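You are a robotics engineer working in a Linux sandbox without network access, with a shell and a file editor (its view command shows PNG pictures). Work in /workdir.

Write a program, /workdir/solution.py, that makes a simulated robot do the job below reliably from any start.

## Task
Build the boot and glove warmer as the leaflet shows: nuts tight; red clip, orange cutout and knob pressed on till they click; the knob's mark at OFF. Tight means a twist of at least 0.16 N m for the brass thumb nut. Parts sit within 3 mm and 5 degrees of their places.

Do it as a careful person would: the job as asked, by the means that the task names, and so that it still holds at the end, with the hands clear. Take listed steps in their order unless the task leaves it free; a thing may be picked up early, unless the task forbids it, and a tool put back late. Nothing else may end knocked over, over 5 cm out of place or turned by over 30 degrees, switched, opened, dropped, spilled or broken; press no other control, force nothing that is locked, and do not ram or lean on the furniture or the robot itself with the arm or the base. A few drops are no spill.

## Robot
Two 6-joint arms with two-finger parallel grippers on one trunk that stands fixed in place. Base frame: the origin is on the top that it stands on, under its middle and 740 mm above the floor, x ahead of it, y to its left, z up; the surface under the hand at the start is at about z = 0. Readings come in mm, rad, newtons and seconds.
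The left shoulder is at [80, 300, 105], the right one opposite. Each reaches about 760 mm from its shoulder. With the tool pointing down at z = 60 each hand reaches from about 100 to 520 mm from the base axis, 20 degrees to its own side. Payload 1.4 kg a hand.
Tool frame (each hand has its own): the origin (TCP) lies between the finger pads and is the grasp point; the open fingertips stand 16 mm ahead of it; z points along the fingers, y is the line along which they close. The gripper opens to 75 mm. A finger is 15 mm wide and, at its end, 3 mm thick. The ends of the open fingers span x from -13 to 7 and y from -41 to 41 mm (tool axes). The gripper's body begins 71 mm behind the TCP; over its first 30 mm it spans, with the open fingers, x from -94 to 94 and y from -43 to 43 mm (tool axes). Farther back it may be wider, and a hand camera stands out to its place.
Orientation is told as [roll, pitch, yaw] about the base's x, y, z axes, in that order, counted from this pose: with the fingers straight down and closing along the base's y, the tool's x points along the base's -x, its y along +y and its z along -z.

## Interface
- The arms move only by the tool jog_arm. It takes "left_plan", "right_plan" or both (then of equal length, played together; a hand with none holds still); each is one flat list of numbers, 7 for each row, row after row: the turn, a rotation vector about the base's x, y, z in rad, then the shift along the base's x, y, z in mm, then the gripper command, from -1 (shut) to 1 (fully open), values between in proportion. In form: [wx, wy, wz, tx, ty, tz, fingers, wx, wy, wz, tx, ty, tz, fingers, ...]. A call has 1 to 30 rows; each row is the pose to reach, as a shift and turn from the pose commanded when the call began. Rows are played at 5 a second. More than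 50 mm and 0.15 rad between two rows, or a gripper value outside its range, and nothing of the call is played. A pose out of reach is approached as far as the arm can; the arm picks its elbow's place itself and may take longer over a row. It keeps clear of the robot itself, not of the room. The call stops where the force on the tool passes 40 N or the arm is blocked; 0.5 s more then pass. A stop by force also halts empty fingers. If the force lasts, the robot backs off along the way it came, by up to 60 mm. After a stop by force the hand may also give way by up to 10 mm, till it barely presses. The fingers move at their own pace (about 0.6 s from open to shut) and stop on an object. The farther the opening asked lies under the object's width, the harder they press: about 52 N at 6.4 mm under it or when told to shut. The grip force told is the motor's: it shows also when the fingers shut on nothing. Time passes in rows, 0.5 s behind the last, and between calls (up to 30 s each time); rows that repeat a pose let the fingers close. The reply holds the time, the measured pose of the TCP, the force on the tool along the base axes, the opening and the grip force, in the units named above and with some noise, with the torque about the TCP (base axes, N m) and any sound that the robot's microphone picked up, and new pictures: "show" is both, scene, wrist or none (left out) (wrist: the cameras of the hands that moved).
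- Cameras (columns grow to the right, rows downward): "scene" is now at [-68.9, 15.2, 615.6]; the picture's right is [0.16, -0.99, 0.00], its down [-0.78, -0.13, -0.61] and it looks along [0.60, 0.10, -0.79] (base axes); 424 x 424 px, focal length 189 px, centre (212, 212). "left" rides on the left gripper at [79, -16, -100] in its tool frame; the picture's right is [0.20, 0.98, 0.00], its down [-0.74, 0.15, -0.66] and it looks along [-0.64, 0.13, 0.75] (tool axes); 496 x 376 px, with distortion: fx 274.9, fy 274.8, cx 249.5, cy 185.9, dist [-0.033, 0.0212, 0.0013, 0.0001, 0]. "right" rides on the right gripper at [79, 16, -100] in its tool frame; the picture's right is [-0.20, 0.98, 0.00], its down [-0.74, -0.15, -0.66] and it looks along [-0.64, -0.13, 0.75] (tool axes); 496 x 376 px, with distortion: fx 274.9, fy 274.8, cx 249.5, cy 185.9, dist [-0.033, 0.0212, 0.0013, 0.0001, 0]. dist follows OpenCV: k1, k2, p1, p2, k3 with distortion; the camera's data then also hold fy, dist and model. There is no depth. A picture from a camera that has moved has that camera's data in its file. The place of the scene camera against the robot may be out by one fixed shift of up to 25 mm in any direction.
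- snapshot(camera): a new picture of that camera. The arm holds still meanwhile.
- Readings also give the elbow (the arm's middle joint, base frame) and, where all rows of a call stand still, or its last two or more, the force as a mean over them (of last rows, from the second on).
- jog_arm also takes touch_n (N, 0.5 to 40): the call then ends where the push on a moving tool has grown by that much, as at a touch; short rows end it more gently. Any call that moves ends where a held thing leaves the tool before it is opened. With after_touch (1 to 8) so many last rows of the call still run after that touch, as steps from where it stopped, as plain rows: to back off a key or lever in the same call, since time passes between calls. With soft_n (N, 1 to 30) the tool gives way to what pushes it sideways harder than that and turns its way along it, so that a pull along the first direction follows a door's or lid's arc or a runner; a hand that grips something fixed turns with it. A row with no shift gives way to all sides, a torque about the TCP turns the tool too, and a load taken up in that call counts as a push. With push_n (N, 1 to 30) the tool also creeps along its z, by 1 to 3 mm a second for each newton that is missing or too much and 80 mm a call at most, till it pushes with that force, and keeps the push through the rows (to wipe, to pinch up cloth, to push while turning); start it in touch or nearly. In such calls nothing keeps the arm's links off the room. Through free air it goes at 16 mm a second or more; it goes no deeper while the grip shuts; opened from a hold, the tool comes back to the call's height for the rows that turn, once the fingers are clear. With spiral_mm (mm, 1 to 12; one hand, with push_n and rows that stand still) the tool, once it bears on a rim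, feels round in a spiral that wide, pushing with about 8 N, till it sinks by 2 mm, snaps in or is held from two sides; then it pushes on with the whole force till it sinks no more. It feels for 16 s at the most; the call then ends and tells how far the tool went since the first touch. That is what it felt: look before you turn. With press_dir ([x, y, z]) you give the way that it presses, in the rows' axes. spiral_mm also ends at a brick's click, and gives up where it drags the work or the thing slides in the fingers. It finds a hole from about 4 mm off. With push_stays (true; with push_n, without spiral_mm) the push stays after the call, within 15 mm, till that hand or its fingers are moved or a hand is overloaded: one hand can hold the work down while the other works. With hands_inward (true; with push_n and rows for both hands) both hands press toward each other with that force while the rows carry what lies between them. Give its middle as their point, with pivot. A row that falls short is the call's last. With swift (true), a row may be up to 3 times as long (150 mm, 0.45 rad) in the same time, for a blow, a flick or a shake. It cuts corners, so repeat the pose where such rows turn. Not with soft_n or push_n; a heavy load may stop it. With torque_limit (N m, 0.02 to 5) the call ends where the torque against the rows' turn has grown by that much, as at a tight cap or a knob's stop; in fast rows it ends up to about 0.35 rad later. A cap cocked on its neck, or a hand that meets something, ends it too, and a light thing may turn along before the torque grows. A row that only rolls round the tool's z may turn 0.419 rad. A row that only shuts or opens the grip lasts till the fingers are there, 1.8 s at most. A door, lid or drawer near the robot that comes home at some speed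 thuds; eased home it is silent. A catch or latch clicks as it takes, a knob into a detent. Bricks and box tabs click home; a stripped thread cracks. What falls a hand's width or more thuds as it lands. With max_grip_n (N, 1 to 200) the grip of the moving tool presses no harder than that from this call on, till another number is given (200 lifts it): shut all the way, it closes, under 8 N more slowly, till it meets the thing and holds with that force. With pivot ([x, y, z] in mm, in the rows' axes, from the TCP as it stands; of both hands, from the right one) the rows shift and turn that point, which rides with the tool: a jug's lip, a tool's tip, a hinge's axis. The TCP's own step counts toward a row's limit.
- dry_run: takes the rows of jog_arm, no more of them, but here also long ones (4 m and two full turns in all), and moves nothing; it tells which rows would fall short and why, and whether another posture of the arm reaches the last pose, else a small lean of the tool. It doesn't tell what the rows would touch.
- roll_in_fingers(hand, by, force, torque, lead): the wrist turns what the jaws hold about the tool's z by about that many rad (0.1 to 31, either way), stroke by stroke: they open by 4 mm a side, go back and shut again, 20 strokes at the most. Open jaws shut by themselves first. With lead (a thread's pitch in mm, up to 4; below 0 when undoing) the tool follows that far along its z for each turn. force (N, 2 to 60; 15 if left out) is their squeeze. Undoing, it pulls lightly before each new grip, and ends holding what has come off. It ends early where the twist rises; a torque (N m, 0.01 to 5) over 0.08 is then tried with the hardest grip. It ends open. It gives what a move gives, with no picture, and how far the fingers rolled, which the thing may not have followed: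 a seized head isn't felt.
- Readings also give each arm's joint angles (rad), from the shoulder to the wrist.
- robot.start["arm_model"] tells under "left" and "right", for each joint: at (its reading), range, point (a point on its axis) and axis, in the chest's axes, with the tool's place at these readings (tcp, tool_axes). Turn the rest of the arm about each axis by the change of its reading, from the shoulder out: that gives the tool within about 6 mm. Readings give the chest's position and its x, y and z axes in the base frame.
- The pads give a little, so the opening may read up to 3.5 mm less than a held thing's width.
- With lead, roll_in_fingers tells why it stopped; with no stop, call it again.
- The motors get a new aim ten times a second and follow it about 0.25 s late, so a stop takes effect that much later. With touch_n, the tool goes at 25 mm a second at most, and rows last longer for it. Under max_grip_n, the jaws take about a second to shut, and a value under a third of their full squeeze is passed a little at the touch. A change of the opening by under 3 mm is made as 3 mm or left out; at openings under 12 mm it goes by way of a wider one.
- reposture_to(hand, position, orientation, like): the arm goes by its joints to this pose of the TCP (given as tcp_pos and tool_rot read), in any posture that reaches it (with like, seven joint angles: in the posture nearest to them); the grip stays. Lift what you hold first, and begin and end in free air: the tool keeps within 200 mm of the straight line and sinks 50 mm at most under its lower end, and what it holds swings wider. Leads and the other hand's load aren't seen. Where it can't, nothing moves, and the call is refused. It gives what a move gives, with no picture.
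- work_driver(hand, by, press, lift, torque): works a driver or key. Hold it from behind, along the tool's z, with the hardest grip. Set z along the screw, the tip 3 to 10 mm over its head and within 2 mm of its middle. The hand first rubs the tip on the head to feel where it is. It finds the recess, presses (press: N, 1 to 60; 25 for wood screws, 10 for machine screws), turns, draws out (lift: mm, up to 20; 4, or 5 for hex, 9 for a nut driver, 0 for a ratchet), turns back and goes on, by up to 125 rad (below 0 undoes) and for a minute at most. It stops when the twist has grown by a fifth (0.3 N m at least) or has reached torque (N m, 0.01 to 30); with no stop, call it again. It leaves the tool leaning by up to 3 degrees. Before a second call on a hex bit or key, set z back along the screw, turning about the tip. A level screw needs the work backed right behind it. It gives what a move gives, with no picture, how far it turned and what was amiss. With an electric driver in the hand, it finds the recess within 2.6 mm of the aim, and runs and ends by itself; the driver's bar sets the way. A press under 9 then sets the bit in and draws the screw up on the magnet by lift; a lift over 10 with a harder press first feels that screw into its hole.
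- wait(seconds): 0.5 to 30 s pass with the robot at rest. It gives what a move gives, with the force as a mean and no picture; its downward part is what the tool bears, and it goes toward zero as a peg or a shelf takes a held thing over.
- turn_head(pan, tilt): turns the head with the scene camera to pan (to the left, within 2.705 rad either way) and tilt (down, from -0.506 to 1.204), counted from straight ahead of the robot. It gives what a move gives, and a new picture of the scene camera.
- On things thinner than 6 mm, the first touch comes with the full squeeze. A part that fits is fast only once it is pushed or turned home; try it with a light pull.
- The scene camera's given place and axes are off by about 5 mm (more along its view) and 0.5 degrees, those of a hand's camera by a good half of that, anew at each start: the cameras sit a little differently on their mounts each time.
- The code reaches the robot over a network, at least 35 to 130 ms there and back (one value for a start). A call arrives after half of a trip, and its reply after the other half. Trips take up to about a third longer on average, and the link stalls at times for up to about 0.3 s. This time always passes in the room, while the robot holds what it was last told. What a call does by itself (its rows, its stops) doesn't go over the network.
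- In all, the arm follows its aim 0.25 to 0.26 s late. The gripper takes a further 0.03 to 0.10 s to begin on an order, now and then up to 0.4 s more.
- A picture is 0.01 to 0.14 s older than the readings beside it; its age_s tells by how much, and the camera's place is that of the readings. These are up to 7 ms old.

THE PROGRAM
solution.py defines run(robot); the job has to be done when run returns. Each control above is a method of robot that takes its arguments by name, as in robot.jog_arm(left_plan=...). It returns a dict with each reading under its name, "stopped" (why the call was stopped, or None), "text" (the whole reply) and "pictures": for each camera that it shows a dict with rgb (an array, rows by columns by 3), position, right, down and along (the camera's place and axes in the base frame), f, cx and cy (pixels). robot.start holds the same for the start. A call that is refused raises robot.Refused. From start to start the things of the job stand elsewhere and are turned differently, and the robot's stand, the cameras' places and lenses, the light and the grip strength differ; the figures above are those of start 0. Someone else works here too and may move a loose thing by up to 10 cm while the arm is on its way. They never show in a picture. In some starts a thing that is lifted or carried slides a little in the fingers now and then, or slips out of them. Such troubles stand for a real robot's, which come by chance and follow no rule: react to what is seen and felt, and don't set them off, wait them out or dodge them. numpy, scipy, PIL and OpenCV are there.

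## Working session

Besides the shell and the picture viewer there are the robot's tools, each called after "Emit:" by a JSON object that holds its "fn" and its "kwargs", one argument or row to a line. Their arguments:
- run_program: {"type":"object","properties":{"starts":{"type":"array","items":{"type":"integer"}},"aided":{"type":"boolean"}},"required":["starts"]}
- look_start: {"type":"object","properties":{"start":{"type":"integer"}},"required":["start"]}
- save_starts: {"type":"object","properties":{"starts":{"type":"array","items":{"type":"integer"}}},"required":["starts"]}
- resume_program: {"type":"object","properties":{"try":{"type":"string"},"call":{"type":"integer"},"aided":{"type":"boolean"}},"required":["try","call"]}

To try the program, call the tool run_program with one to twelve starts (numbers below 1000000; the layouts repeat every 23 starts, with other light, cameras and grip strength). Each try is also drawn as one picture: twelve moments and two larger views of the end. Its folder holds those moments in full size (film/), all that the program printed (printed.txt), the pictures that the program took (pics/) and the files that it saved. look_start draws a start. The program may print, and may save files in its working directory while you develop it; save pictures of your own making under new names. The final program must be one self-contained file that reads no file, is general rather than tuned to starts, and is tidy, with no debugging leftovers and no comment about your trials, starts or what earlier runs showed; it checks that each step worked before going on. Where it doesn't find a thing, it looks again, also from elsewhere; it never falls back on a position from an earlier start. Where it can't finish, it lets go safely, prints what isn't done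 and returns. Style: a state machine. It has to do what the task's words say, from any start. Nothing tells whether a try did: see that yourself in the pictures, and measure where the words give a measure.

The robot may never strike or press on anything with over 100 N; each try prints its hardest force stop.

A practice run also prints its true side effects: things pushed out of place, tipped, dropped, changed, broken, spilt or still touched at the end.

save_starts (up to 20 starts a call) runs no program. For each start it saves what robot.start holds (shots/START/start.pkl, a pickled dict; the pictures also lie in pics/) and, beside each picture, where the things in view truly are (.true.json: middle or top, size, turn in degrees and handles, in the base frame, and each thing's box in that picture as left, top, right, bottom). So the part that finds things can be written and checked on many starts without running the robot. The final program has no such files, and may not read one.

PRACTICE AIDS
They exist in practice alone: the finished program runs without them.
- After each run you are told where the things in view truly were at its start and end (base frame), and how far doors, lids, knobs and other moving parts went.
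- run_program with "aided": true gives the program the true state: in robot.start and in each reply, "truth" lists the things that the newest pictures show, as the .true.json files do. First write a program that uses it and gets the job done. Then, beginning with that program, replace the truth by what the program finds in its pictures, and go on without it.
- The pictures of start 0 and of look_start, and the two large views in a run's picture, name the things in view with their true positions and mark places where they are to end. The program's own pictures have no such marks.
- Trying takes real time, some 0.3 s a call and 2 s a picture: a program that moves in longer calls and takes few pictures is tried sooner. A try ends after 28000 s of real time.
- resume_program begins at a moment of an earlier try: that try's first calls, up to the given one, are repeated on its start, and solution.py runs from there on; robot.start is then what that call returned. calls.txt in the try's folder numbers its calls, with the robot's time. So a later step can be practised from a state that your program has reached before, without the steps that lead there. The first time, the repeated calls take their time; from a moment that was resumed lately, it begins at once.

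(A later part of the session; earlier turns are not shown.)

```bash
cd /workdir; cat > tab.py <<'E'
import json,glob,collections
by=collections.defaultdict(list)
for s in range(23):
    seen={}
    for c in ['scene','left','right']:
        for t in json.load(open(f'shots/{s}/pics/000_{c}.true.json'))['things']:
            seen[(t['name'],tuple(t['centre']))]=t
    for t in seen.values(): by[t['name']].append((s,t))
for n,l in by.items():
    print(n,l[0][1]['size'],len(l),set(k for s,t in l for k in t))
    print('   ',' | '.join(f"{s}:{t['centre'][0]:.0f},{t['centre'][1]:.0f},{t['centre'][2]:.0f} y{t['yaw']:.0f}"+(f" T{t['tilt']}" if t['tilt'] else '') for s,t in l))
E
python3 tab.py
```

```text
white fan wheel [56.0, 56.0, 28.0] 23 {'yaw', 'box', 'size', 'name', 'foot_top_z', 'centre', 'tilt'}
    0:446,-179,20 y9 | 1:445,5,20 y-90 | 2:445,-145,20 y-90 | 3:445,-95,20 y-90 | 4:461,-383,20 y-33 | 5:450,-11,20 y-127 | 6:445,5,20 y-90 | 7:445,5,20 y-90 | 8:445,5,20 y-90 | 9:407,-128,20 y-117 | 10:445,5,20 y-90 | 11:445,5,20 y-90 | 12:445,5,20 y-90 | 13:445,5,20 y-90 | 14:395,-45,20 y-90 | 15:445,5,20 y-90 | 16:445,5,20 y-90 | 17:445,5,20 y-90 | 18:395,-95,20 y-90 | 19:445,-95,20 y-90 | 20:459,20,20 y-166 | 21:445,-395,20 y-90 | 22:468,6,20 y-5
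copper heater block [24.0, 56.0, 40.0] 23 {'yaw', 'box', 'size', 'name', 'foot_top_z', 'centre', 'tilt'}
    0:455,-275,26 y-90 | 1:452,-52,26 y98 | 2:332,-369,26 y-86 | 3:478,-163,26 y-94 | 4:455,-475,26 y-90 | 5:455,-75,26 y-90 | 6:461,-134,26 y133 | 7:494,-60,26 y71 | 8:460,-117,26 y6 | 9:441,-392,23 y177 T7 | 10:476,-71,26 y119 | 11:455,-75,26 y-90 | 12:437,-124,26 y149 | 13:472,-112,26 y-121 | 14:441,-127,26 y29 | 15:544,-89,12 y153 T90 | 16:519,-96,20 y-7 | 17:441,-86,26 y-70 | 18:353,-364,12 y-80 T90 | 19:499,-356,12 y-62 T90 | 20:473,-92,26 y-80 | 21:455,-475,26 y-90 | 22:455,-75,26 y-90
green dust filter [12.0, 56.0, 46.0] 23 {'yaw', 'box', 'size', 'name', 'foot_top_z', 'centre', 'tilt'}
    0:455,-330,29 y-90 | 1:516,-87,23 y-16 | 2:455,-280,29 y-90 | 3:345,-355,6 y-61 T90 | 4:385,-637,23 y-92 | 5:496,-149,29 y124 | 6:304,-260,6 y-93 T90 | 7:524,-136,6 y64 T90 | 8:343,-253,9 y90 T93 | 9:423,-264,29 y92 | 10:384,-150,29 y-88 | 11:446,-256,6 y92 T90 | 12:528,-103,9 y0 T92 | 13:361,-239,23 y-106 | 14:289,-295,23 y-100 | 15:534,-157,6 y-8 T90 | 16:491,-161,29 y-108 | 17:535,-118,6 y-91 T90 | 18:402,-190,29 y-170 | 19:495,-238,29 y-61 | 20:389,-165,29 y-150 | 21:460,-549,29 y-78 | 22:495,-127,29 y-28
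black charcoal filter [16.0, 56.0, 46.0] 23 {'yaw', 'box', 'size', 'name', 'foot_top_z', 'centre', 'tilt'}
    0:519,-432,23 y-9 | 1:496,-155,29 y100 | 2:486,-391,23 y106 | 3:473,-344,23 y83 | 4:455,-585,29 y-90 | 5:474,-216,29 y106 | 6:516,-222,23 y155 | 7:409,-203,29 y153 | 8:537,-73,8 y-12 T90 | 9:349,-340,29 y8 | 10:448,-216,29 y143 | 11:381,-260,8 y119 T90 | 12:507,-59,28 y98 T12 | 13:455,-185,29 y-90 | 14:483,-251,11 y26 T92 | 15:439,-168,29 y-90 | 16:485,-216,29 y-97 | 17:532,-209,8 y-1 T90 | 18:341,-272,29 y-36 | 19:455,-285,29 y-90 | 20:493,-255,8 y-27 T90 | 21:455,-585,29 y-90 | 22:455,-185,29 y-90
black warmer deck [260.0, 160.0, 32.0] 23 {'yaw', 'size', 'name', 'foot_top_z', 'centre', 'tilt'}
    0:261,396,22 y82 | 1:200,539,22 y30 | 2:235,423,22 y81 | 3:275,395,22 y-90 | 4:210,74,22 y160 | 5:239,502,22 y67 | 6:220,508,22 y-131 | 7:201,503,22 y-103 | 8:212,543,22 y-129 | 9:225,345,22 y-90 | 10:275,495,22 y-90 | 11:224,533,22 y113 | 12:251,546,22 y-88 | 13:193,488,22 y-178 | 14:173,522,22 y-68 | 15:220,525,22 y60 | 16:206,533,22 y116 | 17:211,571,22 y-107 | 18:225,395,22 y-90 | 19:275,395,22 y-90 | 20:198,500,22 y169 | 21:214,63,22 y178 | 22:181,515,22 y-31 T2
long air pipe [32.0, 32.0, 150.0] 41 {'yaw', 'size', 'name', 'foot_top_z', 'centre', 'tilt'}
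    0:478,452,75 y67 | 0:421,293,81 y-12 | 1:594,677,16 y-86 T90 | 2:496,447,81 y-3 | 2:485,330,81 y-131 | 3:493,412,81 y-55 | 3:517,517,75 y-179 | 4:436,330,15 y177 T90 | 4:486,167,81 y-82 | 5:574,699,15 y133 T90 | 5:444,441,81 y119 | 6:517,529,75 y-79 | 6:597,593,15 y89 T90 | 7:415,727,16 y-180 T90 | 7:588,562,16 y89 T90 | 8:599,621,15 y-88 T90 | 9:400,478,81 y-60 | 9:438,356,81 y34 | 10:601,586,15 y89 T90 | 10:597,505,15 y88 T90 | 11:440,577,81 y78 | 11:410,507,81 y1 | 12:489,548,81 y-28 | 13:479,727,16 y180 T90 | 13:518,535,75 y20 | 14:348,450,81 y-39 | 15:409,451,81 y130 | 15:474,652,75 y164 | 16:435,568,81 y-9 | 16:493,512,81 y124 | 17:490,653,75 y-152 | 17:465,525,81 y-90 | 18:467,428,75 y119 | 19:599,477,15 y90 T90 | 19:474,379,81 y78 | 20:440,618,81 y-33 | 20:587,488,15 y91 T90 | 21:514,323,16 y156 T90 | 21:392,223,81 y62 T1 | 22:494,612,81 y-80 | 22:424,724,15 y3 T90
blue boot nozzle [40.0, 40.0, 52.0] 40 {'yaw', 'size', 'name', 'foot_top_z', 'centre', 'tilt'}
    0:408,388,32 y70 | 0:389,174,32 y180 | 1:400,555,32 y-90 | 1:412,378,32 y-109 | 2:402,452,32 y0 | 2:470,240,32 y-79 | 3:401,436,32 y139 | 3:400,335,32 y-90 | 4:392,135,32 y-2 | 4:405,3,32 y95 | 5:515,493,29 y97 T12 | 5:472,208,32 y30 | 6:400,435,32 y-90 | 7:391,392,32 y-87 | 8:514,518,30 y-114 T12 | 8:466,154,32 y-145 | 9:369,346,32 y-101 | 9:417,193,32 y173 | 10:424,563,32 y-75 | 10:400,435,32 y-90 | 11:529,472,26 y172 | 11:472,383,32 y77 | 12:469,243,32 y94 | 13:397,395,32 y132 | 14:471,466,26 y-58 | 14:350,385,32 y-90 | 15:397,541,32 y129 | 15:407,384,32 y-24 | 16:398,492,32 y116 | 16:400,395,32 y-2 | 17:394,469,32 y-163 | 17:407,388,32 y-86 | 18:450,554,26 y177 | 18:351,301,32 y171 | 19:414,317,32 y-85 | 20:471,350,32 y10 | 21:510,139,30 y-23 T16 | 21:400,35,32 y-90 | 22:434,513,32 y56 | 22:400,435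,32 y-90
short air pipe [26.0, 26.0, 90.0] 39 {'yaw', 'size', 'name', 'foot_top_z', 'centre', 'tilt'}
    0:496,279,51 y57 | 0:483,45,51 y-63 | 1:456,571,51 y-95 | 1:480,326,51 y21 | 2:411,352,51 y-10 | 2:476,167,51 y-32 | 3:394,273,51 y-77 | 4:519,218,45 y-161 | 4:476,-146,51 y160 | 5:397,381,51 y133 | 6:519,474,45 y121 | 6:468,235,51 y-28 | 7:421,452,51 y-78 | 7:486,169,51 y-174 | 8:398,441,51 y-135 | 8:479,220,51 y136 | 9:349,290,51 y156 | 9:405,126,51 y-92 | 10:484,128,51 y94 | 11:463,493,51 y95 | 11:466,184,51 y7 | 12:439,450,51 y1 | 12:482,306,51 y133 | 13:465,349,51 y73 | 14:434,314,51 y-114 | 15:518,522,45 y-109 | 15:456,314,51 y-113 | 16:455,324,51 y91 | 17:513,538,45 y168 | 17:466,194,51 y106 | 18:387,424,51 y-163 | 18:431,49,51 y-36 | 19:417,389,51 y-97 | 19:474,143,51 y179 | 20:514,611,45 y-12 | 20:466,422,51 y-63 | 21:454,77,51 y-78 | 21:455,-123,51 y84 | 22:457,159,51 y157
yellow glove nozzle [34.0, 34.0, 52.0] 46 {'yaw', 'box', 'size', 'name', 'foot_top_z', 'centre', 'tilt'}
    0:285,-285,32 y-90 | 0:285,-365,32 y-90 | 1:285,-85,32 y-90 | 1:281,-186,32 y-37 | 2:285,-235,32 y-90 | 2:218,-338,32 y99 | 3:285,-185,32 y-90 | 3:268,-292,32 y-124 | 4:285,-485,32 y-90 | 4:285,-565,32 y-90 | 5:285,-85,32 y-90 | 5:230,-190,32 y82 | 6:285,-85,32 y-90 | 6:213,-167,32 y-160 | 7:285,-85,32 y-90 | 7:285,-165,32 y-90 | 8:285,-85,32 y-90 | 8:297,-191,32 y-52 | 9:235,-235,32 y-90 | 9:235,-315,32 y-90 | 10:204,-178,32 y145 | 10:274,-184,32 y168 | 11:285,-85,32 y-90 | 11:285,-165,32 y-90 | 12:285,-85,32 y-90 | 12:192,-168,32 y89 | 13:198,-183,32 y68 | 13:285,-165,32 y-90 | 14:235,-135,32 y-90 | 14:261,-232,32 y-90 | 15:285,-85,32 y-90 | 15:274,-186,32 y25 | 16:205,-194,32 y166 | 16:303,-181,32 y-111 | 17:308,-190,32 y143 | 17:205,-176,32 y-66 | 18:235,-185,32 y-90 | 18:235,-265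,32 y-90 | 19:285,-185,32 y-90 | 19:230,-271,32 y22 | 20:285,-85,32 y-90 | 20:162,-181,17 y90 T90 | 21:214,-562,32 y85 | 21:270,-588,32 y125 | 22:285,-85,32 y-90 | 22:256,-175,32 y-14
red fan clip [16.0, 16.0, 12.0] 7 {'yaw', 'box', 'size', 'name', 'foot_top_z', 'centre', 'tilt'}
    0:490,-79,12 y125 | 2:460,-92,12 y175 | 7:476,109,12 y-153 | 12:457,128,12 y-140 | 15:462,194,12 y163 | 16:472,93,12 y82 | 20:459,170,12 y58
orange thermal cutout [16.0, 16.0, 30.0] 20 {'yaw', 'box', 'size', 'name', 'foot_top_z', 'centre', 'tilt'}
    0:443,-376,14 y-137 T90 | 1:418,-265,8 y-47 T90 | 3:460,-304,14 y146 T90 | 4:455,-553,14 y130 T90 | 7:505,-240,8 y-157 T90 | 8:518,-217,8 y80 T90 | 9:380,-393,8 y27 T90 | 10:420,-84,14 y-61 T90 | 11:357,-167,14 y156 T90 | 12:317,-231,11 y-42 T104 | 13:515,-217,8 y53 T90 | 14:386,-179,14 y60 T90 | 15:461,-218,14 y76 T90 | 16:427,-154,14 y81 T90 | 17:375,-45,21 y-90 | 18:284,-265,14 y164 T90 | 19:327,-254,14 y-44 T90 | 20:415,-78,14 y135 T90 | 21:511,-620,8 y-111 T90 | 22:315,-290,8 y-93 T90
brass thumb nut [30.0, 30.0, 16.0] 44 {'yaw', 'box', 'size', 'name', 'foot_top_z', 'centre', 'tilt'}
    0:460,-443,8 y171 | 1:375,-110,14 y-90 | 1:375,-180,14 y-90 | 2:413,-393,8 y85 | 2:413,-321,14 y-163 | 3:442,-229,14 y-4 | 3:349,-263,14 y48 | 4:485,-630,11 y-147 T22 | 4:351,-573,14 y117 | 5:375,-110,14 y-90 | 5:406,-205,14 y-153 | 6:386,-235,8 y103 | 6:441,-197,14 y-118 | 7:428,-136,14 y101 | 7:356,-245,8 y173 | 8:375,-110,14 y-90 | 8:451,-241,8 y160 | 9:325,-260,14 y-90 | 9:298,-394,8 y-39 | 10:327,-240,8 y40 | 10:385,-244,8 y146 | 11:469,-176,14 y98 | 11:519,-177,8 y65 | 12:517,-241,8 y151 | 12:380,-233,9 y10 T6 | 13:392,-165,14 y92 | 13:441,-237,8 y173 | 14:325,-160,14 y-90 | 14:366,-286,8 y127 | 15:519,-224,8 y162 | 16:351,-243,8 y-14 | 16:460,-109,14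 y-25 | 17:375,-110,14 y-90 | 17:363,-193,14 y6 | 18:325,-210,14 y-90 | 18:469,-337,8 y55 | 19:364,-294,14 y-86 | 19:421,-329,11 y-82 T29 | 20:322,-241,8 y98 | 20:477,-169,14 y148 | 21:405,-634,9 y-178 T5 | 21:338,-640,8 y169 | 22:449,-236,8 y-52 | 22:364,-216,14 y60
white timer knob [28.0, 28.0, 19.0] 12 {'yaw', 'size', 'name', 'foot_top_z', 'centre', 'tilt'}
    1:285,5,16 y-90 | 3:285,-95,16 y-90 | 5:296,-154,16 y8 | 6:285,5,16 y-90 | 8:285,5,16 y-90 | 10:285,5,16 y-90 | 12:285,5,16 y-90 | 13:285,5,16 y-90 | 14:163,-242,16 y17 | 18:172,-286,16 y-86 | 19:285,-95,16 y-90 | 22:285,5,16 y-90
grey warmer case [260.0, 210.0, 82.0] 2 {'yaw', 'size', 'name', 'foot_top_z', 'centre', 'tilt'}
    5:320,205,47 y-90 | 6:320,205,47 y-90
brown parts board [850.0, 310.0, 22.0] 2 {'yaw', 'box', 'size', 'name', 'foot_top_z', 'centre', 'tilt'}
    13:345,205,11 y-90 | 14:295,155,11 y-90
```

```bash
cd /workdir; cat > kin0.py <<'E'
import pickle,numpy as np
from scipy.spatial.transform import Rotation as Rot
np.set_printoptions(precision=2,suppress=True,linewidth=150)
for s in [0,1,4,5,15]:
    d=pickle.load(open(f'shots/{s}/start.pkl','rb'))
    for h in ['left','right']:
        m=d['arm_model'][h]
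        P=np.array(m['point']);A=np.array(m['axis']);q=np.array(m['at'])
        tcp=np.array(m['tcp']);R=np.array(m['tool_axes']).T
        # bring to zero
        P=P.copy();A=A.copy()
        tgt=np.array([0,0,0,np.pi/2,np.pi/2,np.pi/2,0])
        for i in range(7):
            if i==2: continue
            r=Rot.from_rotvec(A[i]/np.linalg.norm(A[i])*(tgt[i]-q[i])).as_matrix()
            P[i+1:]=(P[i+1:]-P[i])@r.T+P[i];A[i+1:]=A[i+1:]@r.T
            tcp=r@(tcp-P[i])+P[i];R=r@R
        print(s,h,P[[0,1,3,4,5,6]].ravel(),tcp)
        if s==0: print(np.round(A,4).tolist(),np.round(R,4).tolist())
E
python3 kin0.py; pip list 2>/dev/null; which gcc g++ cc clang
```

```text
0 left [ 60.   300.   -40.9   80.   299.99   0.    79.95 299.94 264.03 324.95 300.02 324.03 364.48 299.99 250.05 325.   300.01 214.73] [281.02 299.98  83.77]
[[0.0, 0.0, -1.0], [-0.0, 1.0, 0.0], [0.0, 0.0, 0.0], [-0.0, 1.0, -0.0], [-0.0, 1.0, -0.0], [1.0, 0.0, 0.0], [-0.0, 0.0001, 1.0]] [[-1.0, -0.0, 0.0], [-0.0001, 1.0, -0.0001], [-0.0001, -0.0001, -1.0]]
0 right [  60.   -300.    -40.9    80.   -299.97    0.     80.01 -299.99  264.    325.   -299.99  324.    364.55 -300.02  250.05  325.02 -300.    214.67] [ 281.03 -299.98   83.74]
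[[0.0, 0.0, 1.0], [-0.0001, 1.0, 0.0], [0.0, 0.0, 0.0], [-0.0001, 1.0, -0.0], [-0.0001, 1.0, -0.0], [-1.0, -0.0001, 0.0], [-0.0, -0.0, -1.0]] [[-1.0, -0.0, -0.0], [-0.0, 1.0, -0.0], [0.0001, -0.0001, -1.0]]
1 left [ 60.   300.   -40.9   80.   300.01   0.    80.01 300.01 264.   325.02 299.99 324.03 364.45 300.   250.06 324.94 300.01 214.72] [281.02 300.    83.7 ]
1 right [  60.   -300.    -40.9    80.   -300.      0.     79.93 -299.94  264.01  324.93 -300.    323.99  364.47 -299.97  250.04  324.95 -299.96  214.67] [ 281.   -299.94   83.68]
4 left [ 60.   300.   -40.9   80.   299.97   0.    80.05 299.96 264.03 325.07 299.96 323.97 364.53 300.   250.02 325.04 300.01 214.77] [281.02 299.96  83.76]
4 right [  60.   -300.    -40.9    80.04 -299.97    0.     79.95 -300.    263.98  324.94 -299.97  323.99  364.46 -299.97  250.02  325.03 -300.    214.68] [ 281.05 -299.91   83.67]
5 left [ 60.   300.   -40.9   80.02 299.98   0.    80.   300.02 264.05 324.94 299.95 324.07 364.47 299.98 250.04 324.99 300.06 214.76] [280.97 300.02  83.7 ]
5 right [  60.   -300.    -40.9    80.   -300.01    0.     79.96 -299.99  264.    324.99 -299.98  323.98  364.45 -300.07  250.04  325.03 -300.    214.76] [ 281.   -300.04   83.76]
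15 left [ 60.   300.   -40.9   80.   299.98   0.    80.03 299.97 264.06 325.   300.01 324.05 364.47 299.96 249.98 325.   299.97 214.75] [280.92 299.98  83.7 ]
15 right [  60.   -300.    -40.9    80.   -299.97    0.     80.04 -299.97  264.02  325.02 -299.97  324.07  364.5  -299.99  249.99  325.   -299.97  214.72] [ 280.95 -300.01   83.74]which: no gcc in (/usr/local/sbin:/usr/local/bin:/usr/sbin:/usr/bin:/sbin:/bin)
which: no g++ in (/usr/local/sbin:/usr/local/bin:/usr/sbin:/usr/bin:/sbin:/bin)
which: no cc in (/usr/local/sbin:/usr/local/bin:/usr/sbin:/usr/bin:/sbin:/bin)
which: no clang in (/usr/local/sbin:/usr/local/bin:/usr/sbin:/usr/bin:/sbin:/bin)
```

```bash
cd /workdir; cat > kin.py <<'E'
import numpy as np
from scipy.spatial.transform import Rotation as Rot
R0=np.diag([-1.,1,-1])
def rpy2R(rpy): return Rot.from_euler('xyz',rpy).as_matrix()@R0
def R2rpy(R): return Rot.from_matrix(R@R0.T).as_euler('xyz')
def rv(v): return Rot.from_rotvec(v).as_matrix()
def Rx(a): return rv([a,0,0])
def Ry(a): return rv([0,a,0])
def Rz(a): return rv([0,0,a])
SIDE={'left':1,'right':-1}
LO=np.array([-2.583,-1.536,0.035,-1.536,0.035,-2.059]);HI=np.array([3.019,2.059,3.054,1.536,3.107,2.059])
QREF=np.array([0,0,np.pi/2,np.pi/2,np.pi/2,0])
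def chain(h):
    s=SIDE[h];y=300*s
    P=np.array([[60,y,64],[80,y,105],[80,y,369],[325,y,429],[325,y,355],[325,y,319.7]],float)
    A=np.array([[0,0,-s],[0,1,0],[0,1,0],[0,1,0],[s,0,0],[0,0,s]],float)
    return P,A,np.array([281,y,188.7])
def fk(h,q,full=False):
    P,A,t=chain(h);R=np.eye(3);o=np.zeros(3);ps=[];ax=[]
    for i in range(6):
        p=R@P[i]+o;a=R@A[i];ps.append(p);ax.append(a)
        r=rv(a*(q[i]-QREF[i]));R=r@R;o=r@(o-p)+p
    if full: return R@t+o,R@R0,np.array(ps),np.array(ax)
    return R@t+o,R@R0
def ik(h,p,R,q0=None):
    q=np.array([0,.44,1.33,1.37,1.57,0]) if q0 is None else np.array(q0,float)
    for it in range(60):
        t,Rt,ps,ax=fk(h,q,True)
        e=np.r_[(p-t)/200,Rot.from_matrix(R@Rt.T).as_rotvec()]
        if np.abs(e).max()<1e-5: return q,True
        J=np.vstack([np.cross(ax,t-ps).T/200,ax.T])
        dq=J.T@np.linalg.solve(J@J.T+1e-4*np.eye(6),e)
        q=q+dq*min(1,0.4/np.abs(dq).max())
    return q,False
def reach(h,p,R,q0=None):
    q,ok=ik(h,np.array(p,float),R,q0)
    return ok and np.all(q>LO) and np.all(q<HI),q
E
python3 - <<'E'
import pickle,numpy as np
from kin import *
np.set_printoptions(precision=2,suppress=True,linewidth=150)
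d=pickle.load(open('shots/0/start.pkl','rb'))
for h in SIDE:
    q=np.delete(d[h+'_joint angles'],2);p,R=fk(h,q);print(p,R2rpy(R),d[h+'_tcp_pos'],d[h+'_tool_rot'])
c=d['pictures']['scene']
def ray(u,v): return c['right']*(u-212)/c['f']+c['down']*(v-212)/c['f']+c['along']
for u,v in[(190,185.6),(284.4,197)]:
    r=ray(u,v);print(c['position']-r*c['position'][2]/r[2])
for u,v in[(193,112),(302.4,121)]:
    r=ray(u,v);print([c['position']+r*(x-c['position'][0])/r[0] for x in (560,600,650)])
print('max z for tilt (fingers pointing outward by tilt) vs radius')
for tilt in [-20,-10,0,10,20,30,45,60,75,90]:
    row=[]
    for r in [100,150,200,250,300,350,400,450,500,550,600]:
        zs=[z for z in range(0,400,20) if reach('left',[60+r,300,z],Ry(-np.radians(tilt))@R0)[0]]
        row.append(f"{min(zs):3d}-{max(zs):3d}" if zs else '   -   ')
    print(tilt,' '.join(row))
E
```

```text
[399.15 294.62 114.14] [-0.01  0.01  0.  ] [399.4, 294.4, 114.7] [-0.011, 0.003, 0.004]
[ 398.13 -294.56  122.11] [ 0.01  0.02 -0.  ] [398.1, -294.5, 121.9] [0.012, 0.023, -0.002]
[537.23 218.62   0.  ]
[ 535.9  -206.01    0.  ]
[array([560.  , 183.54, 321.92]), array([600.  , 194.25, 303.24]), array([650.  , 207.64, 279.89])]
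[array([ 560.  , -168.25,  320.59]), array([ 600.  , -179.92,  301.83]), array([ 650.  , -194.5 ,  278.37])]
max z for tilt (fingers pointing outward by tilt) vs radius
-20   0-100   0-120   0-100   0-100   0- 60   0- 20    -       -       -       -       -   
-10   0-120   0-140   0-140   0-140   0-120   0- 80   0- 20    -       -       -       -   
0   0-140   0-160   0-160   0-160   0-160   0-140   0-100   0- 40    -       -       -   
10   0-160   0-180   0-200   0-200   0-200   0-180   0-160   0-120   0- 40    -       -   
20   0-180   0-220   0-240   0-240   0-240   0-240   0-220   0-180   0-120   0- 20    -   
30   0-220   0-260   0-280   0-300   0-300   0-300   0-280   0-240   0-200   0-120   0-  0
45  80-280   0-320   0-360   0-360   0-360   0-360   0-340   0-320   0-280   0-240   0-160
60 160-360 100-380  40-380  20-380   0-380   0-380   0-380   0-380   0-360   0-320   0-280
75 240-380 200-380 140-380 100-380  80-380   0-380   0-380   0-380   0-380   0-380   0-360
90 320-380 280-380 220-380 160-380 140-380 100-380  80-380  60-380  20-380   0-380   0-380
```

```bash
cd /workdir; cat > dev.py <<'E'
import numpy as np,pickle,time
from kin import *
np.set_printoptions(precision=2,suppress=True,linewidth=170)
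class Bot:
    def __init__(s,robot):
        s.r=robot;s.last=robot.start;s.g={'left':1.,'right':1.};s.log=[];s.n=0
    def call(s,name,**k):
        r=getattr(s.r,name)(**k);s.n+=1
        s.log.append((name,k,{a:b for a,b in r.items()}))
        if 'left_tcp_pos' in r or 'right_tcp_pos' in r: s.last={**s.last,**r}
        if r.get('stopped'): print('STOP',s.n,name,r['stopped'])
        return r
    def pose(s,h): return np.array(s.last[h+'_tcp_pos']),rpy2R(s.last[h+'_tool_rot'])
    def go(s,h,p,R,g=None,step=30,hold=0,**k):
        p0,Ra=s.pose(h);d=np.array(p)-p0;w=Rot.from_matrix(R@Ra.T).as_rotvec()
        return s.rel(h,d,w,g,step,hold,**k)
    def rel(s,h,d,w=(0,0,0),g=None,step=30,hold=0,**k):
        d=np.array(d,float);w=np.array(w,float)
        if g is not None: s.g[h]=g
        n=int(max(1,np.ceil(np.linalg.norm(d)/step),np.ceil(np.linalg.norm(w)/0.13)))
        rows=[np.r_[w*i/n,d*i/n,s.g[h]] for i in range(1,n+1)]
        rows+=[rows[-1]]*hold
        return s.call('jog_arm',**{h+'_plan':np.concatenate(rows).tolist()},**k)
    def snap(s,c): return s.call('snapshot',camera=c)
    def save(s): pickle.dump((s.r.start,s.log),open('log.pkl','wb'))
E
cat > solution.py <<'E'
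import sys,os
sys.path.insert(0,'/workdir')
from dev import *
def run(robot):
    print(os.getcwd(),dir(robot))
    b=Bot(robot);D=np.radians
    print(robot.start.get('truth'))
    r=b.go('left',[370,300,200],Ry(D(-25))@R0);print(r['text'])
    r=b.go('left',[250,420,280],Rz(D(30))@Ry(D(-35))@R0)
    r=b.go('right',[300,-300,220],Ry(D(-30))@R0)
    r=b.snap('scene');print(r['text'],r.keys())
    for y,z in [(-140,280),(-50,280),(50,280),(140,280),(140,210),(50,210),(-50,210),(-140,210)]:
        yaw=D(0 if y<0 else 10)
        r=b.go('right',[460,y-20,z+30],Rz(yaw)@Ry(D(-50))@R0,hold=2)
        print(b.pose('right')[0],b.last['right_tool_rot'])
        b.snap('right')
    for x,y,z in [(330,0,170),(330,60,170),(330,-60,170),(260,0,150),(400,0,150),(330,-200,140),(400,-280,120),(400,-400,120),(430,-130,120)]:
        r=b.go('right',[x,y,z],Ry(D(-5))@R0,hold=2)
        print(b.pose('right')[0],b.last['right_tool_rot'])
        b.snap('right')
    b.save()
E
```

```text
(no output)
```

Emit:
{"fn": "run_program", "kwargs": {
  "starts": [0],
  "aided": true
}}

```text
start 0: the program ran to its end; ended at 35 s after 38 calls; force stops 0; side effects: none; picture: runs/004_start0/film.png
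truly, at the start (base frame, mm): white fan wheel middle [446.0, -179.0, 20.0], turned 9.0 degrees; copper heater block middle [455.0, -275.0, 26.0], turned -90.0 degrees; green dust filter middle [455.0, -330.0, 29.0], turned -90.0 degrees; black charcoal filter middle [519.0, -432.0, 23.0], turned -9.0 degrees; black warmer deck middle [261.0, 396.0, 22.0], turned 82.0 degrees; long air pipe middle [478.0, 452.0, 75.0], turned 67.0 degrees; blue boot nozzle middle [408.0, 388.0, 32.0], turned 70.0 degrees; short air pipe middle [496.0, 279.0, 51.0], turned 57.0 degrees; yellow glove nozzle middle [285.0, -285.0, 32.0], turned -90.0 degrees; long air pipe middle [421.0, 293.0, 81.0], turned -12.0 degrees; blue boot nozzle middle [389.0, 174.0, 32.0], turned 180.0 degrees; short air pipe middle [483.0, 45.0, 51.0], turned -63.0 degrees; yellow glove nozzle middle [285.0, -365.0, 32.0], turned -90.0 degrees; red fan clip middle [490.0, -79.0, 12.0], turned 125.0 degrees; orange thermal cutout middle [443.0, -376.0, 14.0], turned -137.0 degrees; brass thumb nut middle [460.0, -443.0, 8.0], turned 171.0 degrees
truly, at the end (base frame, mm): white fan wheel middle [446.0, -179.0, 20.0], turned 9.0 degrees; copper heater block middle [455.0, -275.0, 26.0], turned -90.0 degrees; green dust filter middle [455.0, -330.0, 29.0], turned -90.0 degrees; black charcoal filter middle [519.0, -432.0, 23.0], turned -9.0 degrees; black warmer deck middle [261.0, 396.0, 22.0], turned 82.0 degrees; long air pipe middle [478.0, 452.0, 75.0], turned 67.0 degrees; blue boot nozzle middle [408.0, 388.0, 32.0], turned 70.0 degrees; short air pipe middle [496.0, 279.0, 51.0], turned 57.0 degrees; yellow glove nozzle middle [285.0, -285.0, 32.0], turned -90.0 degrees; long air pipe middle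 [421.0, 293.0, 81.0], turned -12.0 degrees; blue boot nozzle middle [389.0, 174.0, 32.0], turned 180.0 degrees; short air pipe middle [483.0, 45.0, 51.0], turned -63.0 degrees; red fan clip middle [490.0, -79.0, 12.0], turned 125.0 degrees; white timer knob middle [285.0, -195.0, 16.0], turned -90.0 degrees; brown parts board middle [345.0, 5.0, 11.0], turned -90.0 degrees; grey warmer case middle [320.0, 5.0, 47.0], turned -90.0 degrees
ilt': 0, 'foot_top_z': [6.0, 156.0]}, {'name': 'blue boot nozzle', 'centre': [389.0, 174.0, 32.0], 'size': [40.0, 40.0, 52.0], 'yaw': 180.0, 'tilt': 0, 'foot_top_z': [6.0, 58.0]}, {'name': 'short air pipe', 'centre': [483.0, 45.0, 51.0], 'size': [26.0, 26.0, 90.0], 'yaw': -63.0, 'tilt': 0, 'foot_top_z': [6.0, 96.0]}, {'name': 'yellow glove nozzle', 'centre': [285.0, -365.0, 32.0], 'size': [34.0, 34.0, 52.0], 'yaw': -90.0, 'tilt': 0, 'foot_top_z': [6.0, 58.0]}, {'name': 'red fan clip', 'centre': [490.0, -79.0, 12.0], 'size': [16.0, 16.0, 12.0], 'yaw': 125.0, 'tilt': 0, 'foot_top_z': [6.0, 18.0]}, {'name': 'orange thermal cutout', 'centre': [443.0, -376.0, 14.0], 'size': [16.0, 16.0, 30.0], 'yaw': -137.0, 'tilt': 90, 'foot_top_z': [6.0, 22.0]}, {'name': 'brass thumb nut', 'centre': [460.0, -443.0, 8.0], 'size': [30.0, 30.0, 16.0], 'yaw': 171.0, 'tilt': 0, 'foot_top_z': [0.0, 16.0]}]
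clock: 1.4
left_tcp_pos: [369.3, 298.6, 198.5]
left_tool_rot: [-0.007, -0.421, 0.003]
left_force: [3.5, -0.4, 2.4]
left_moment: [-0.04, 0.01, 0.05]
left_gripper_width: 74.9
left_gripper_force: 0.1
left_joint angles: [0.0, -0.045, 0.0, 1.587, 1.18, 1.566, 0.003]
left_elbow: [68.0, 299.9, 369.0]
right_tcp_pos: [398.1, -294.4, 121.9]
right_tool_rot: [0.012, 0.023, -0.002]
right_force: [0.1, -0.1, 0.6]
right_moment: [-0.01, 0.0, 0.01]
right_gripper_width: 74.9
right_gripper_force: 0.1
right_joint angles: [0.009, 0.454, 0.0, 1.281, 1.428, 1.559, 0.01]
right_elbow: [195.8, -299.0, 341.9]
left joints allow a turn about the tool's z of: [2.094, -2.094]
chest position: [-0.2, 0.0, 104.9]
chest axes: [[1.0, 0.0, 0.0], [0.0, 1.0, 0.0], [0.0, 0.0, 1.0]]
head pan, tilt: [0.164, 0.911]
taken dict_keys(['stopped', 'text', 'taken', 'truth', 'pictures'])
[ 459.2 -162.9  309.5] [-0.009, -0.873, 0.007]
[463.1 -70.1 313. ] [0.019, -0.88, -0.01]
[460.5 -27.7 311.5] [0.014, -0.887, 0.06]
[459.4 -26.3 312.1] [0.014, -0.886, 0.061]
[456.1  12.6 286. ] [0.002, -0.873, 0.106]
[463.3  31.6 230.9] [-0.028, -0.861, 0.178]
[461.3 -69.1 241.5] [-0.009, -0.876, 0.016]
[ 459.5 -158.7  241.1] [0.007, -0.873, -0.009]
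[350.7 -32.1 187.8] [0.017, -0.243, -0.007]
[348.6 -28.4 186.2] [0.019, -0.237, -0.006]
[331.4 -56.3 159.7] [-0.014, -0.079, -0.004]
[259.4  -3.  152.9] [0.004, -0.077, 0.011]
[314.2  -1.6 157. ] [0.023, -0.103, -0.007]
[ 331.6 -198.6  134.7] [-0.021, -0.071, 0.003]
[ 396.3 -280.6  123.9] [0.002, -0.089, -0.002]
[ 402.9 -400.9  120.2] [0.0, -0.101, -0.001]
[ 430.3 -127.3  123.2] [0.028, -0.091, 0.01]
```

```bash
cd /workdir; ls runs/004_start0 runs/004_start0/pics runs/004_start0/film; head -c 900 runs/004_start0/printed.txt; echo; head -20 runs/004_start0/calls.txt | cut -c1-200; cat > mont.py <<'E'
import sys,cv2,numpy as np,glob
def mont(files,out,cols=2,scale=2,rot=True,crop=None):
    ims=[]
    for f in files:
        im=cv2.imread(f) if isinstance(f,str) else f
        if crop: im=im[crop[1]:crop[3],crop[0]:crop[2]]
        if rot: im=im[::-1,::-1]
        im=cv2.resize(im,None,fx=scale,fy=scale,interpolation=cv2.INTER_CUBIC)
        if isinstance(f,str): cv2.putText(im,f.split('/')[-1][:-4],(3,14),0,.5,(0,255,255),1)
        ims.append(im)
    H=max(i.shape[0] for i in ims);W=max(i.shape[1] for i in ims)
    ims=[cv2.copyMakeBorder(i,0,H-i.shape[0],0,W-i.shape[1],0) for i in ims]
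    while len(ims)%cols: ims.append(np.zeros_like(ims[0]))
    cv2.imwrite(out,np.vstack([np.hstack(ims[i:i+cols]) for i in range(0,len(ims),cols)]))
if __name__=='__main__':
    run,cols,scale=sys.argv[1],int(sys.argv[2]),float(sys.argv[3])
    fs=[glob.glob(f'{run}/pics/{int(n):03d}_*.png')[0] for n in sys.argv[4:]]
    mont(fs,'v/m.png',cols,scale)
E
```

```text
runs/004_start0:
calls.txt
film
film.png
log.pkl
pics
printed.txt
solution.py

runs/004_start0/film:
00_0s.png
01_5s.png
02_5s.png
03_5s.png
04_11s.png
05_16s.png
06_16s.png
07_23s.png
08_28s.png
09_35s.png
10_35s.png
11_35s.png

runs/004_start0/pics:
000_left.json
000_left.png
000_right.json
000_right.png
000_scene.json
000_scene.png
005_scene.json
005_scene.png
007_right.json
007_right.png
009_right.json
009_right.png
012_right.json
012_right.png
014_right.json
014_right.png
016_right.json
016_right.png
018_right.json
018_right.png
021_right.json
021_right.png
023_right.json
023_right.png
025_right.json
025_right.png
027_right.json
027_right.png
030_right.json
030_right.png
032_right.json
032_right.png
034_right.json
034_right.png
037_right.json
037_right.png
039_right.json
039_right.png
041_right.json
041_right.png
044_right.json
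044_right.png
/workdir/runs/004_start0 ['Refused', '__class__', '__copy__', '__deepcopy__', '__delattr__', '__dict__', '__dir__', '__doc__', '__eq__', '__firstlineno__', '__format__', '__ge__', '__getattr__', '__getattribute__', '__getstate__', '__gt__', '__hash__', '__init__', '__init_subclass__', '__le__', '__lt__', '__module__', '__ne__', '__new__', '__reduce__', '__reduce_ex__', '__repr__', '__setattr__', '__sizeof__', '__static_attributes__', '__str__', '__subclasshook__', '__weakref__', '_answer', '_n', 'start']
[{'name': 'white fan wheel', 'centre': [446.0, -179.0, 20.0], 'size': [56.0, 56.0, 28.0], 'yaw': 9.0, 'tilt': 0, 'foot_top_z': [6.0, 34.0]}, {'name': 'copper heater block', 'centre': [455.0, -275.0, 26.0], 'size': [24.0, 56.0, 40.0], 'yaw': -90.0, 'tilt': 0, 'foot_top_z': [6.0, 46.0]}, {'name': 'green dust filter', 'centre': [455.0, -330.0, 29.0], 'size': [12.0, 56.0, 46.0], 'yaw': -90.0
1 1.4 s jog_arm
2 3.5 s jog_arm
3 5.1 s jog_arm
4 5.2 s snapshot
5 7.8 s jog_arm
6 7.9 s snapshot
7 9.7 s jog_arm
8 9.8 s snapshot
9 10.8 s jog_arm
10 10.9 s snapshot
11 11.7 s jog_arm
12 11.8 s snapshot
13 12.8 s jog_arm
14 12.9 s snapshot
15 14.3 s jog_arm
16 14.4 s snapshot
17 16.2 s jog_arm
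18 16.3 s snapshot
19 18.1 s jog_arm
20 18.1 s snapshot
```

```bash
cd /workdir; python3 mont.py runs/004_start0 2 1.8 7 12 16 18; cp v/m.png v/m1.png;  python3 mont.py runs/004_start0 2 1.8 18 21 23 9; python3 -c "
import pickle
s,l=pickle.load(open('runs/004_start0/log.pkl','rb'))
for i in (8,10,12): print(l[i][2]['text'][-700:]);print()
"
```

```text
.559, 1.346, 1.559, -0.044]
left_elbow: [-6.0, 257.9, 350.1]
right_tcp_pos: [460.5, -27.7, 311.5]
right_tool_rot: [0.014, -0.887, 0.06]
right_force: [-1.9, -1.8, -2.3]
right_moment: [0.05, -0.05, 0.02]
right_gripper_width: 74.9
right_gripper_force: 0.0
right_joint angles: [0.723, 0.661, 0.0, 0.295, 1.412, 2.054, 0.456]
right_elbow: [197.0, -180.0, 313.0]
right hand out of reach, approached as far as the arm can: row 2 (row 2: the arm can't take that pose from this posture; short by 7.0 mm and 0.017 rad)
right joints allow a turn about the tool's z of: [1.571, 0.0]
chest position: [-0.2, 0.0, 104.9]
chest axes: [[1.0, 0.0, 0.0], [0.0, 1.0, 0.0], [0.0, 0.0, 1.0]]
head pan, tilt: [0.164, 0.911]

559, 1.346, 1.559, -0.044]
left_elbow: [-6.0, 257.9, 350.1]
right_tcp_pos: [459.4, -26.3, 312.1]
right_tool_rot: [0.014, -0.886, 0.061]
right_force: [-1.3, -1.5, -0.1]
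right_moment: [0.03, 0.0, -0.01]
right_gripper_width: 74.9
right_gripper_force: 0.0
right_joint angles: [0.726, 0.667, 0.0, 0.283, 1.417, 2.056, 0.456]
right_elbow: [197.1, -178.0, 313.1]
right hand out of reach, approached as far as the arm can: row 1 (row 1: the arm can't take that pose from this posture; short by 28.0 mm and 0.017 rad)
right joints allow a turn about the tool's z of: [1.571, 0.0]
chest position: [-0.2, 0.0, 104.9]
chest axes: [[1.0, 0.0, 0.0], [0.0, 1.0, 0.0], [0.0, 0.0, 1.0]]
head pan, tilt: [0.164, 0.911]

, 0.0, 1.559, 1.346, 1.559, -0.044]
left_elbow: [-6.0, 257.9, 350.1]
right_tcp_pos: [456.1, 12.6, 286.0]
right_tool_rot: [0.002, -0.873, 0.106]
right_force: [-1.9, -0.9, 0.3]
right_moment: [0.06, 0.0, 0.03]
right_gripper_width: 74.9
right_gripper_force: 0.0
right_joint angles: [0.792, 0.74, 0.0, 0.271, 1.386, 2.075, 0.483]
right_elbow: [199.0, -159.0, 299.8]
right hand out of reach, approached as far as the arm can: row 2 (row 2: the arm can't take that pose from this posture; short by 9.0 mm and 0.0 rad)
right joints allow a turn about the tool's z of: [0.0, 0.0]
chest position: [-0.2, 0.0, 104.9]
chest axes: [[1.0, 0.0, 0.0], [0.0, 1.0, 0.0], [0.0, 0.0, 1.0]]
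head pan, tilt: [0.164, 0.911]
```

View /workdir/v/m1.png

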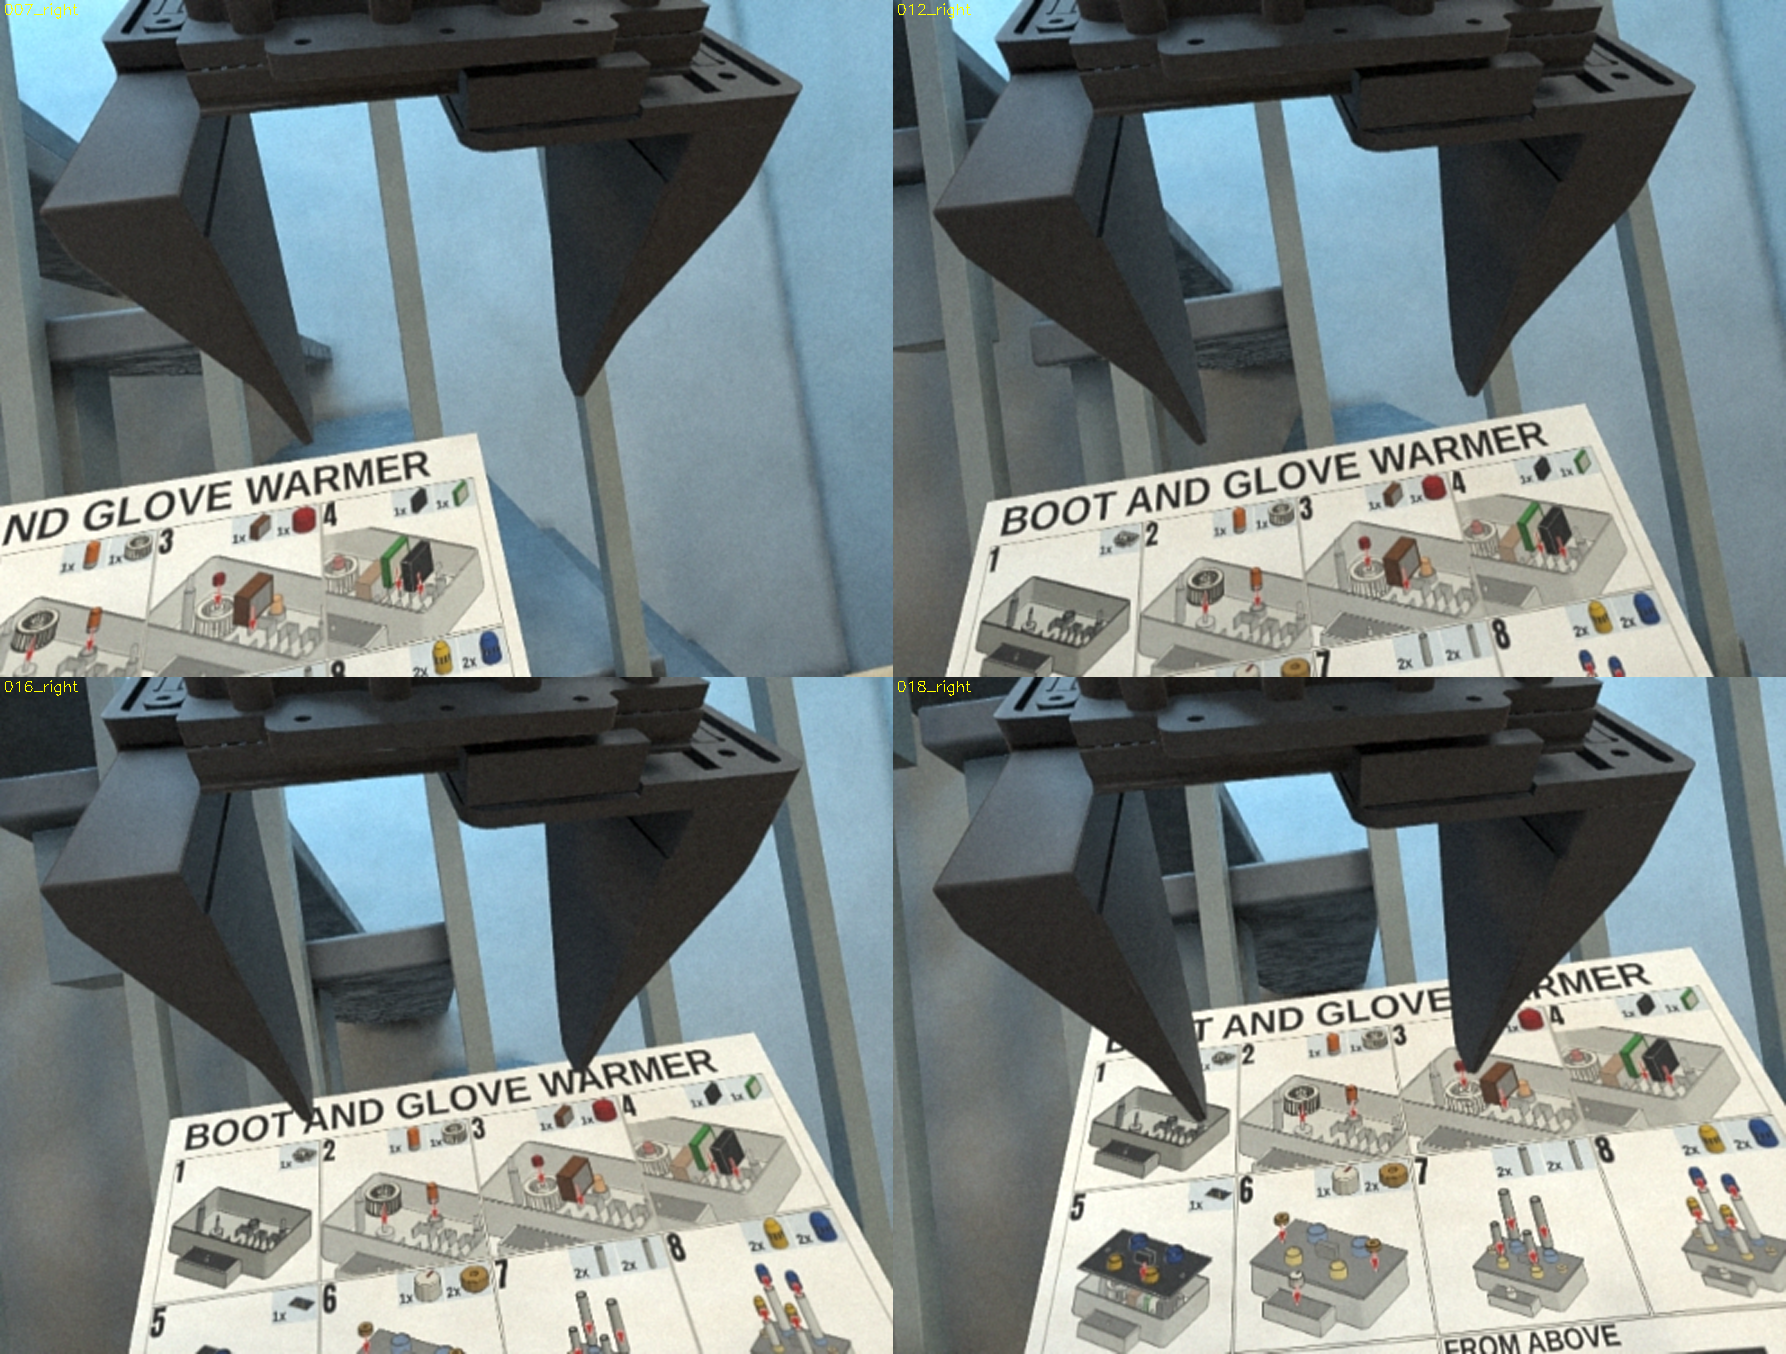

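```bash
cd /workdir; python3 mont.py runs/004_start0 2 1.9 25 32 39 44
```

```text
(no output)
```

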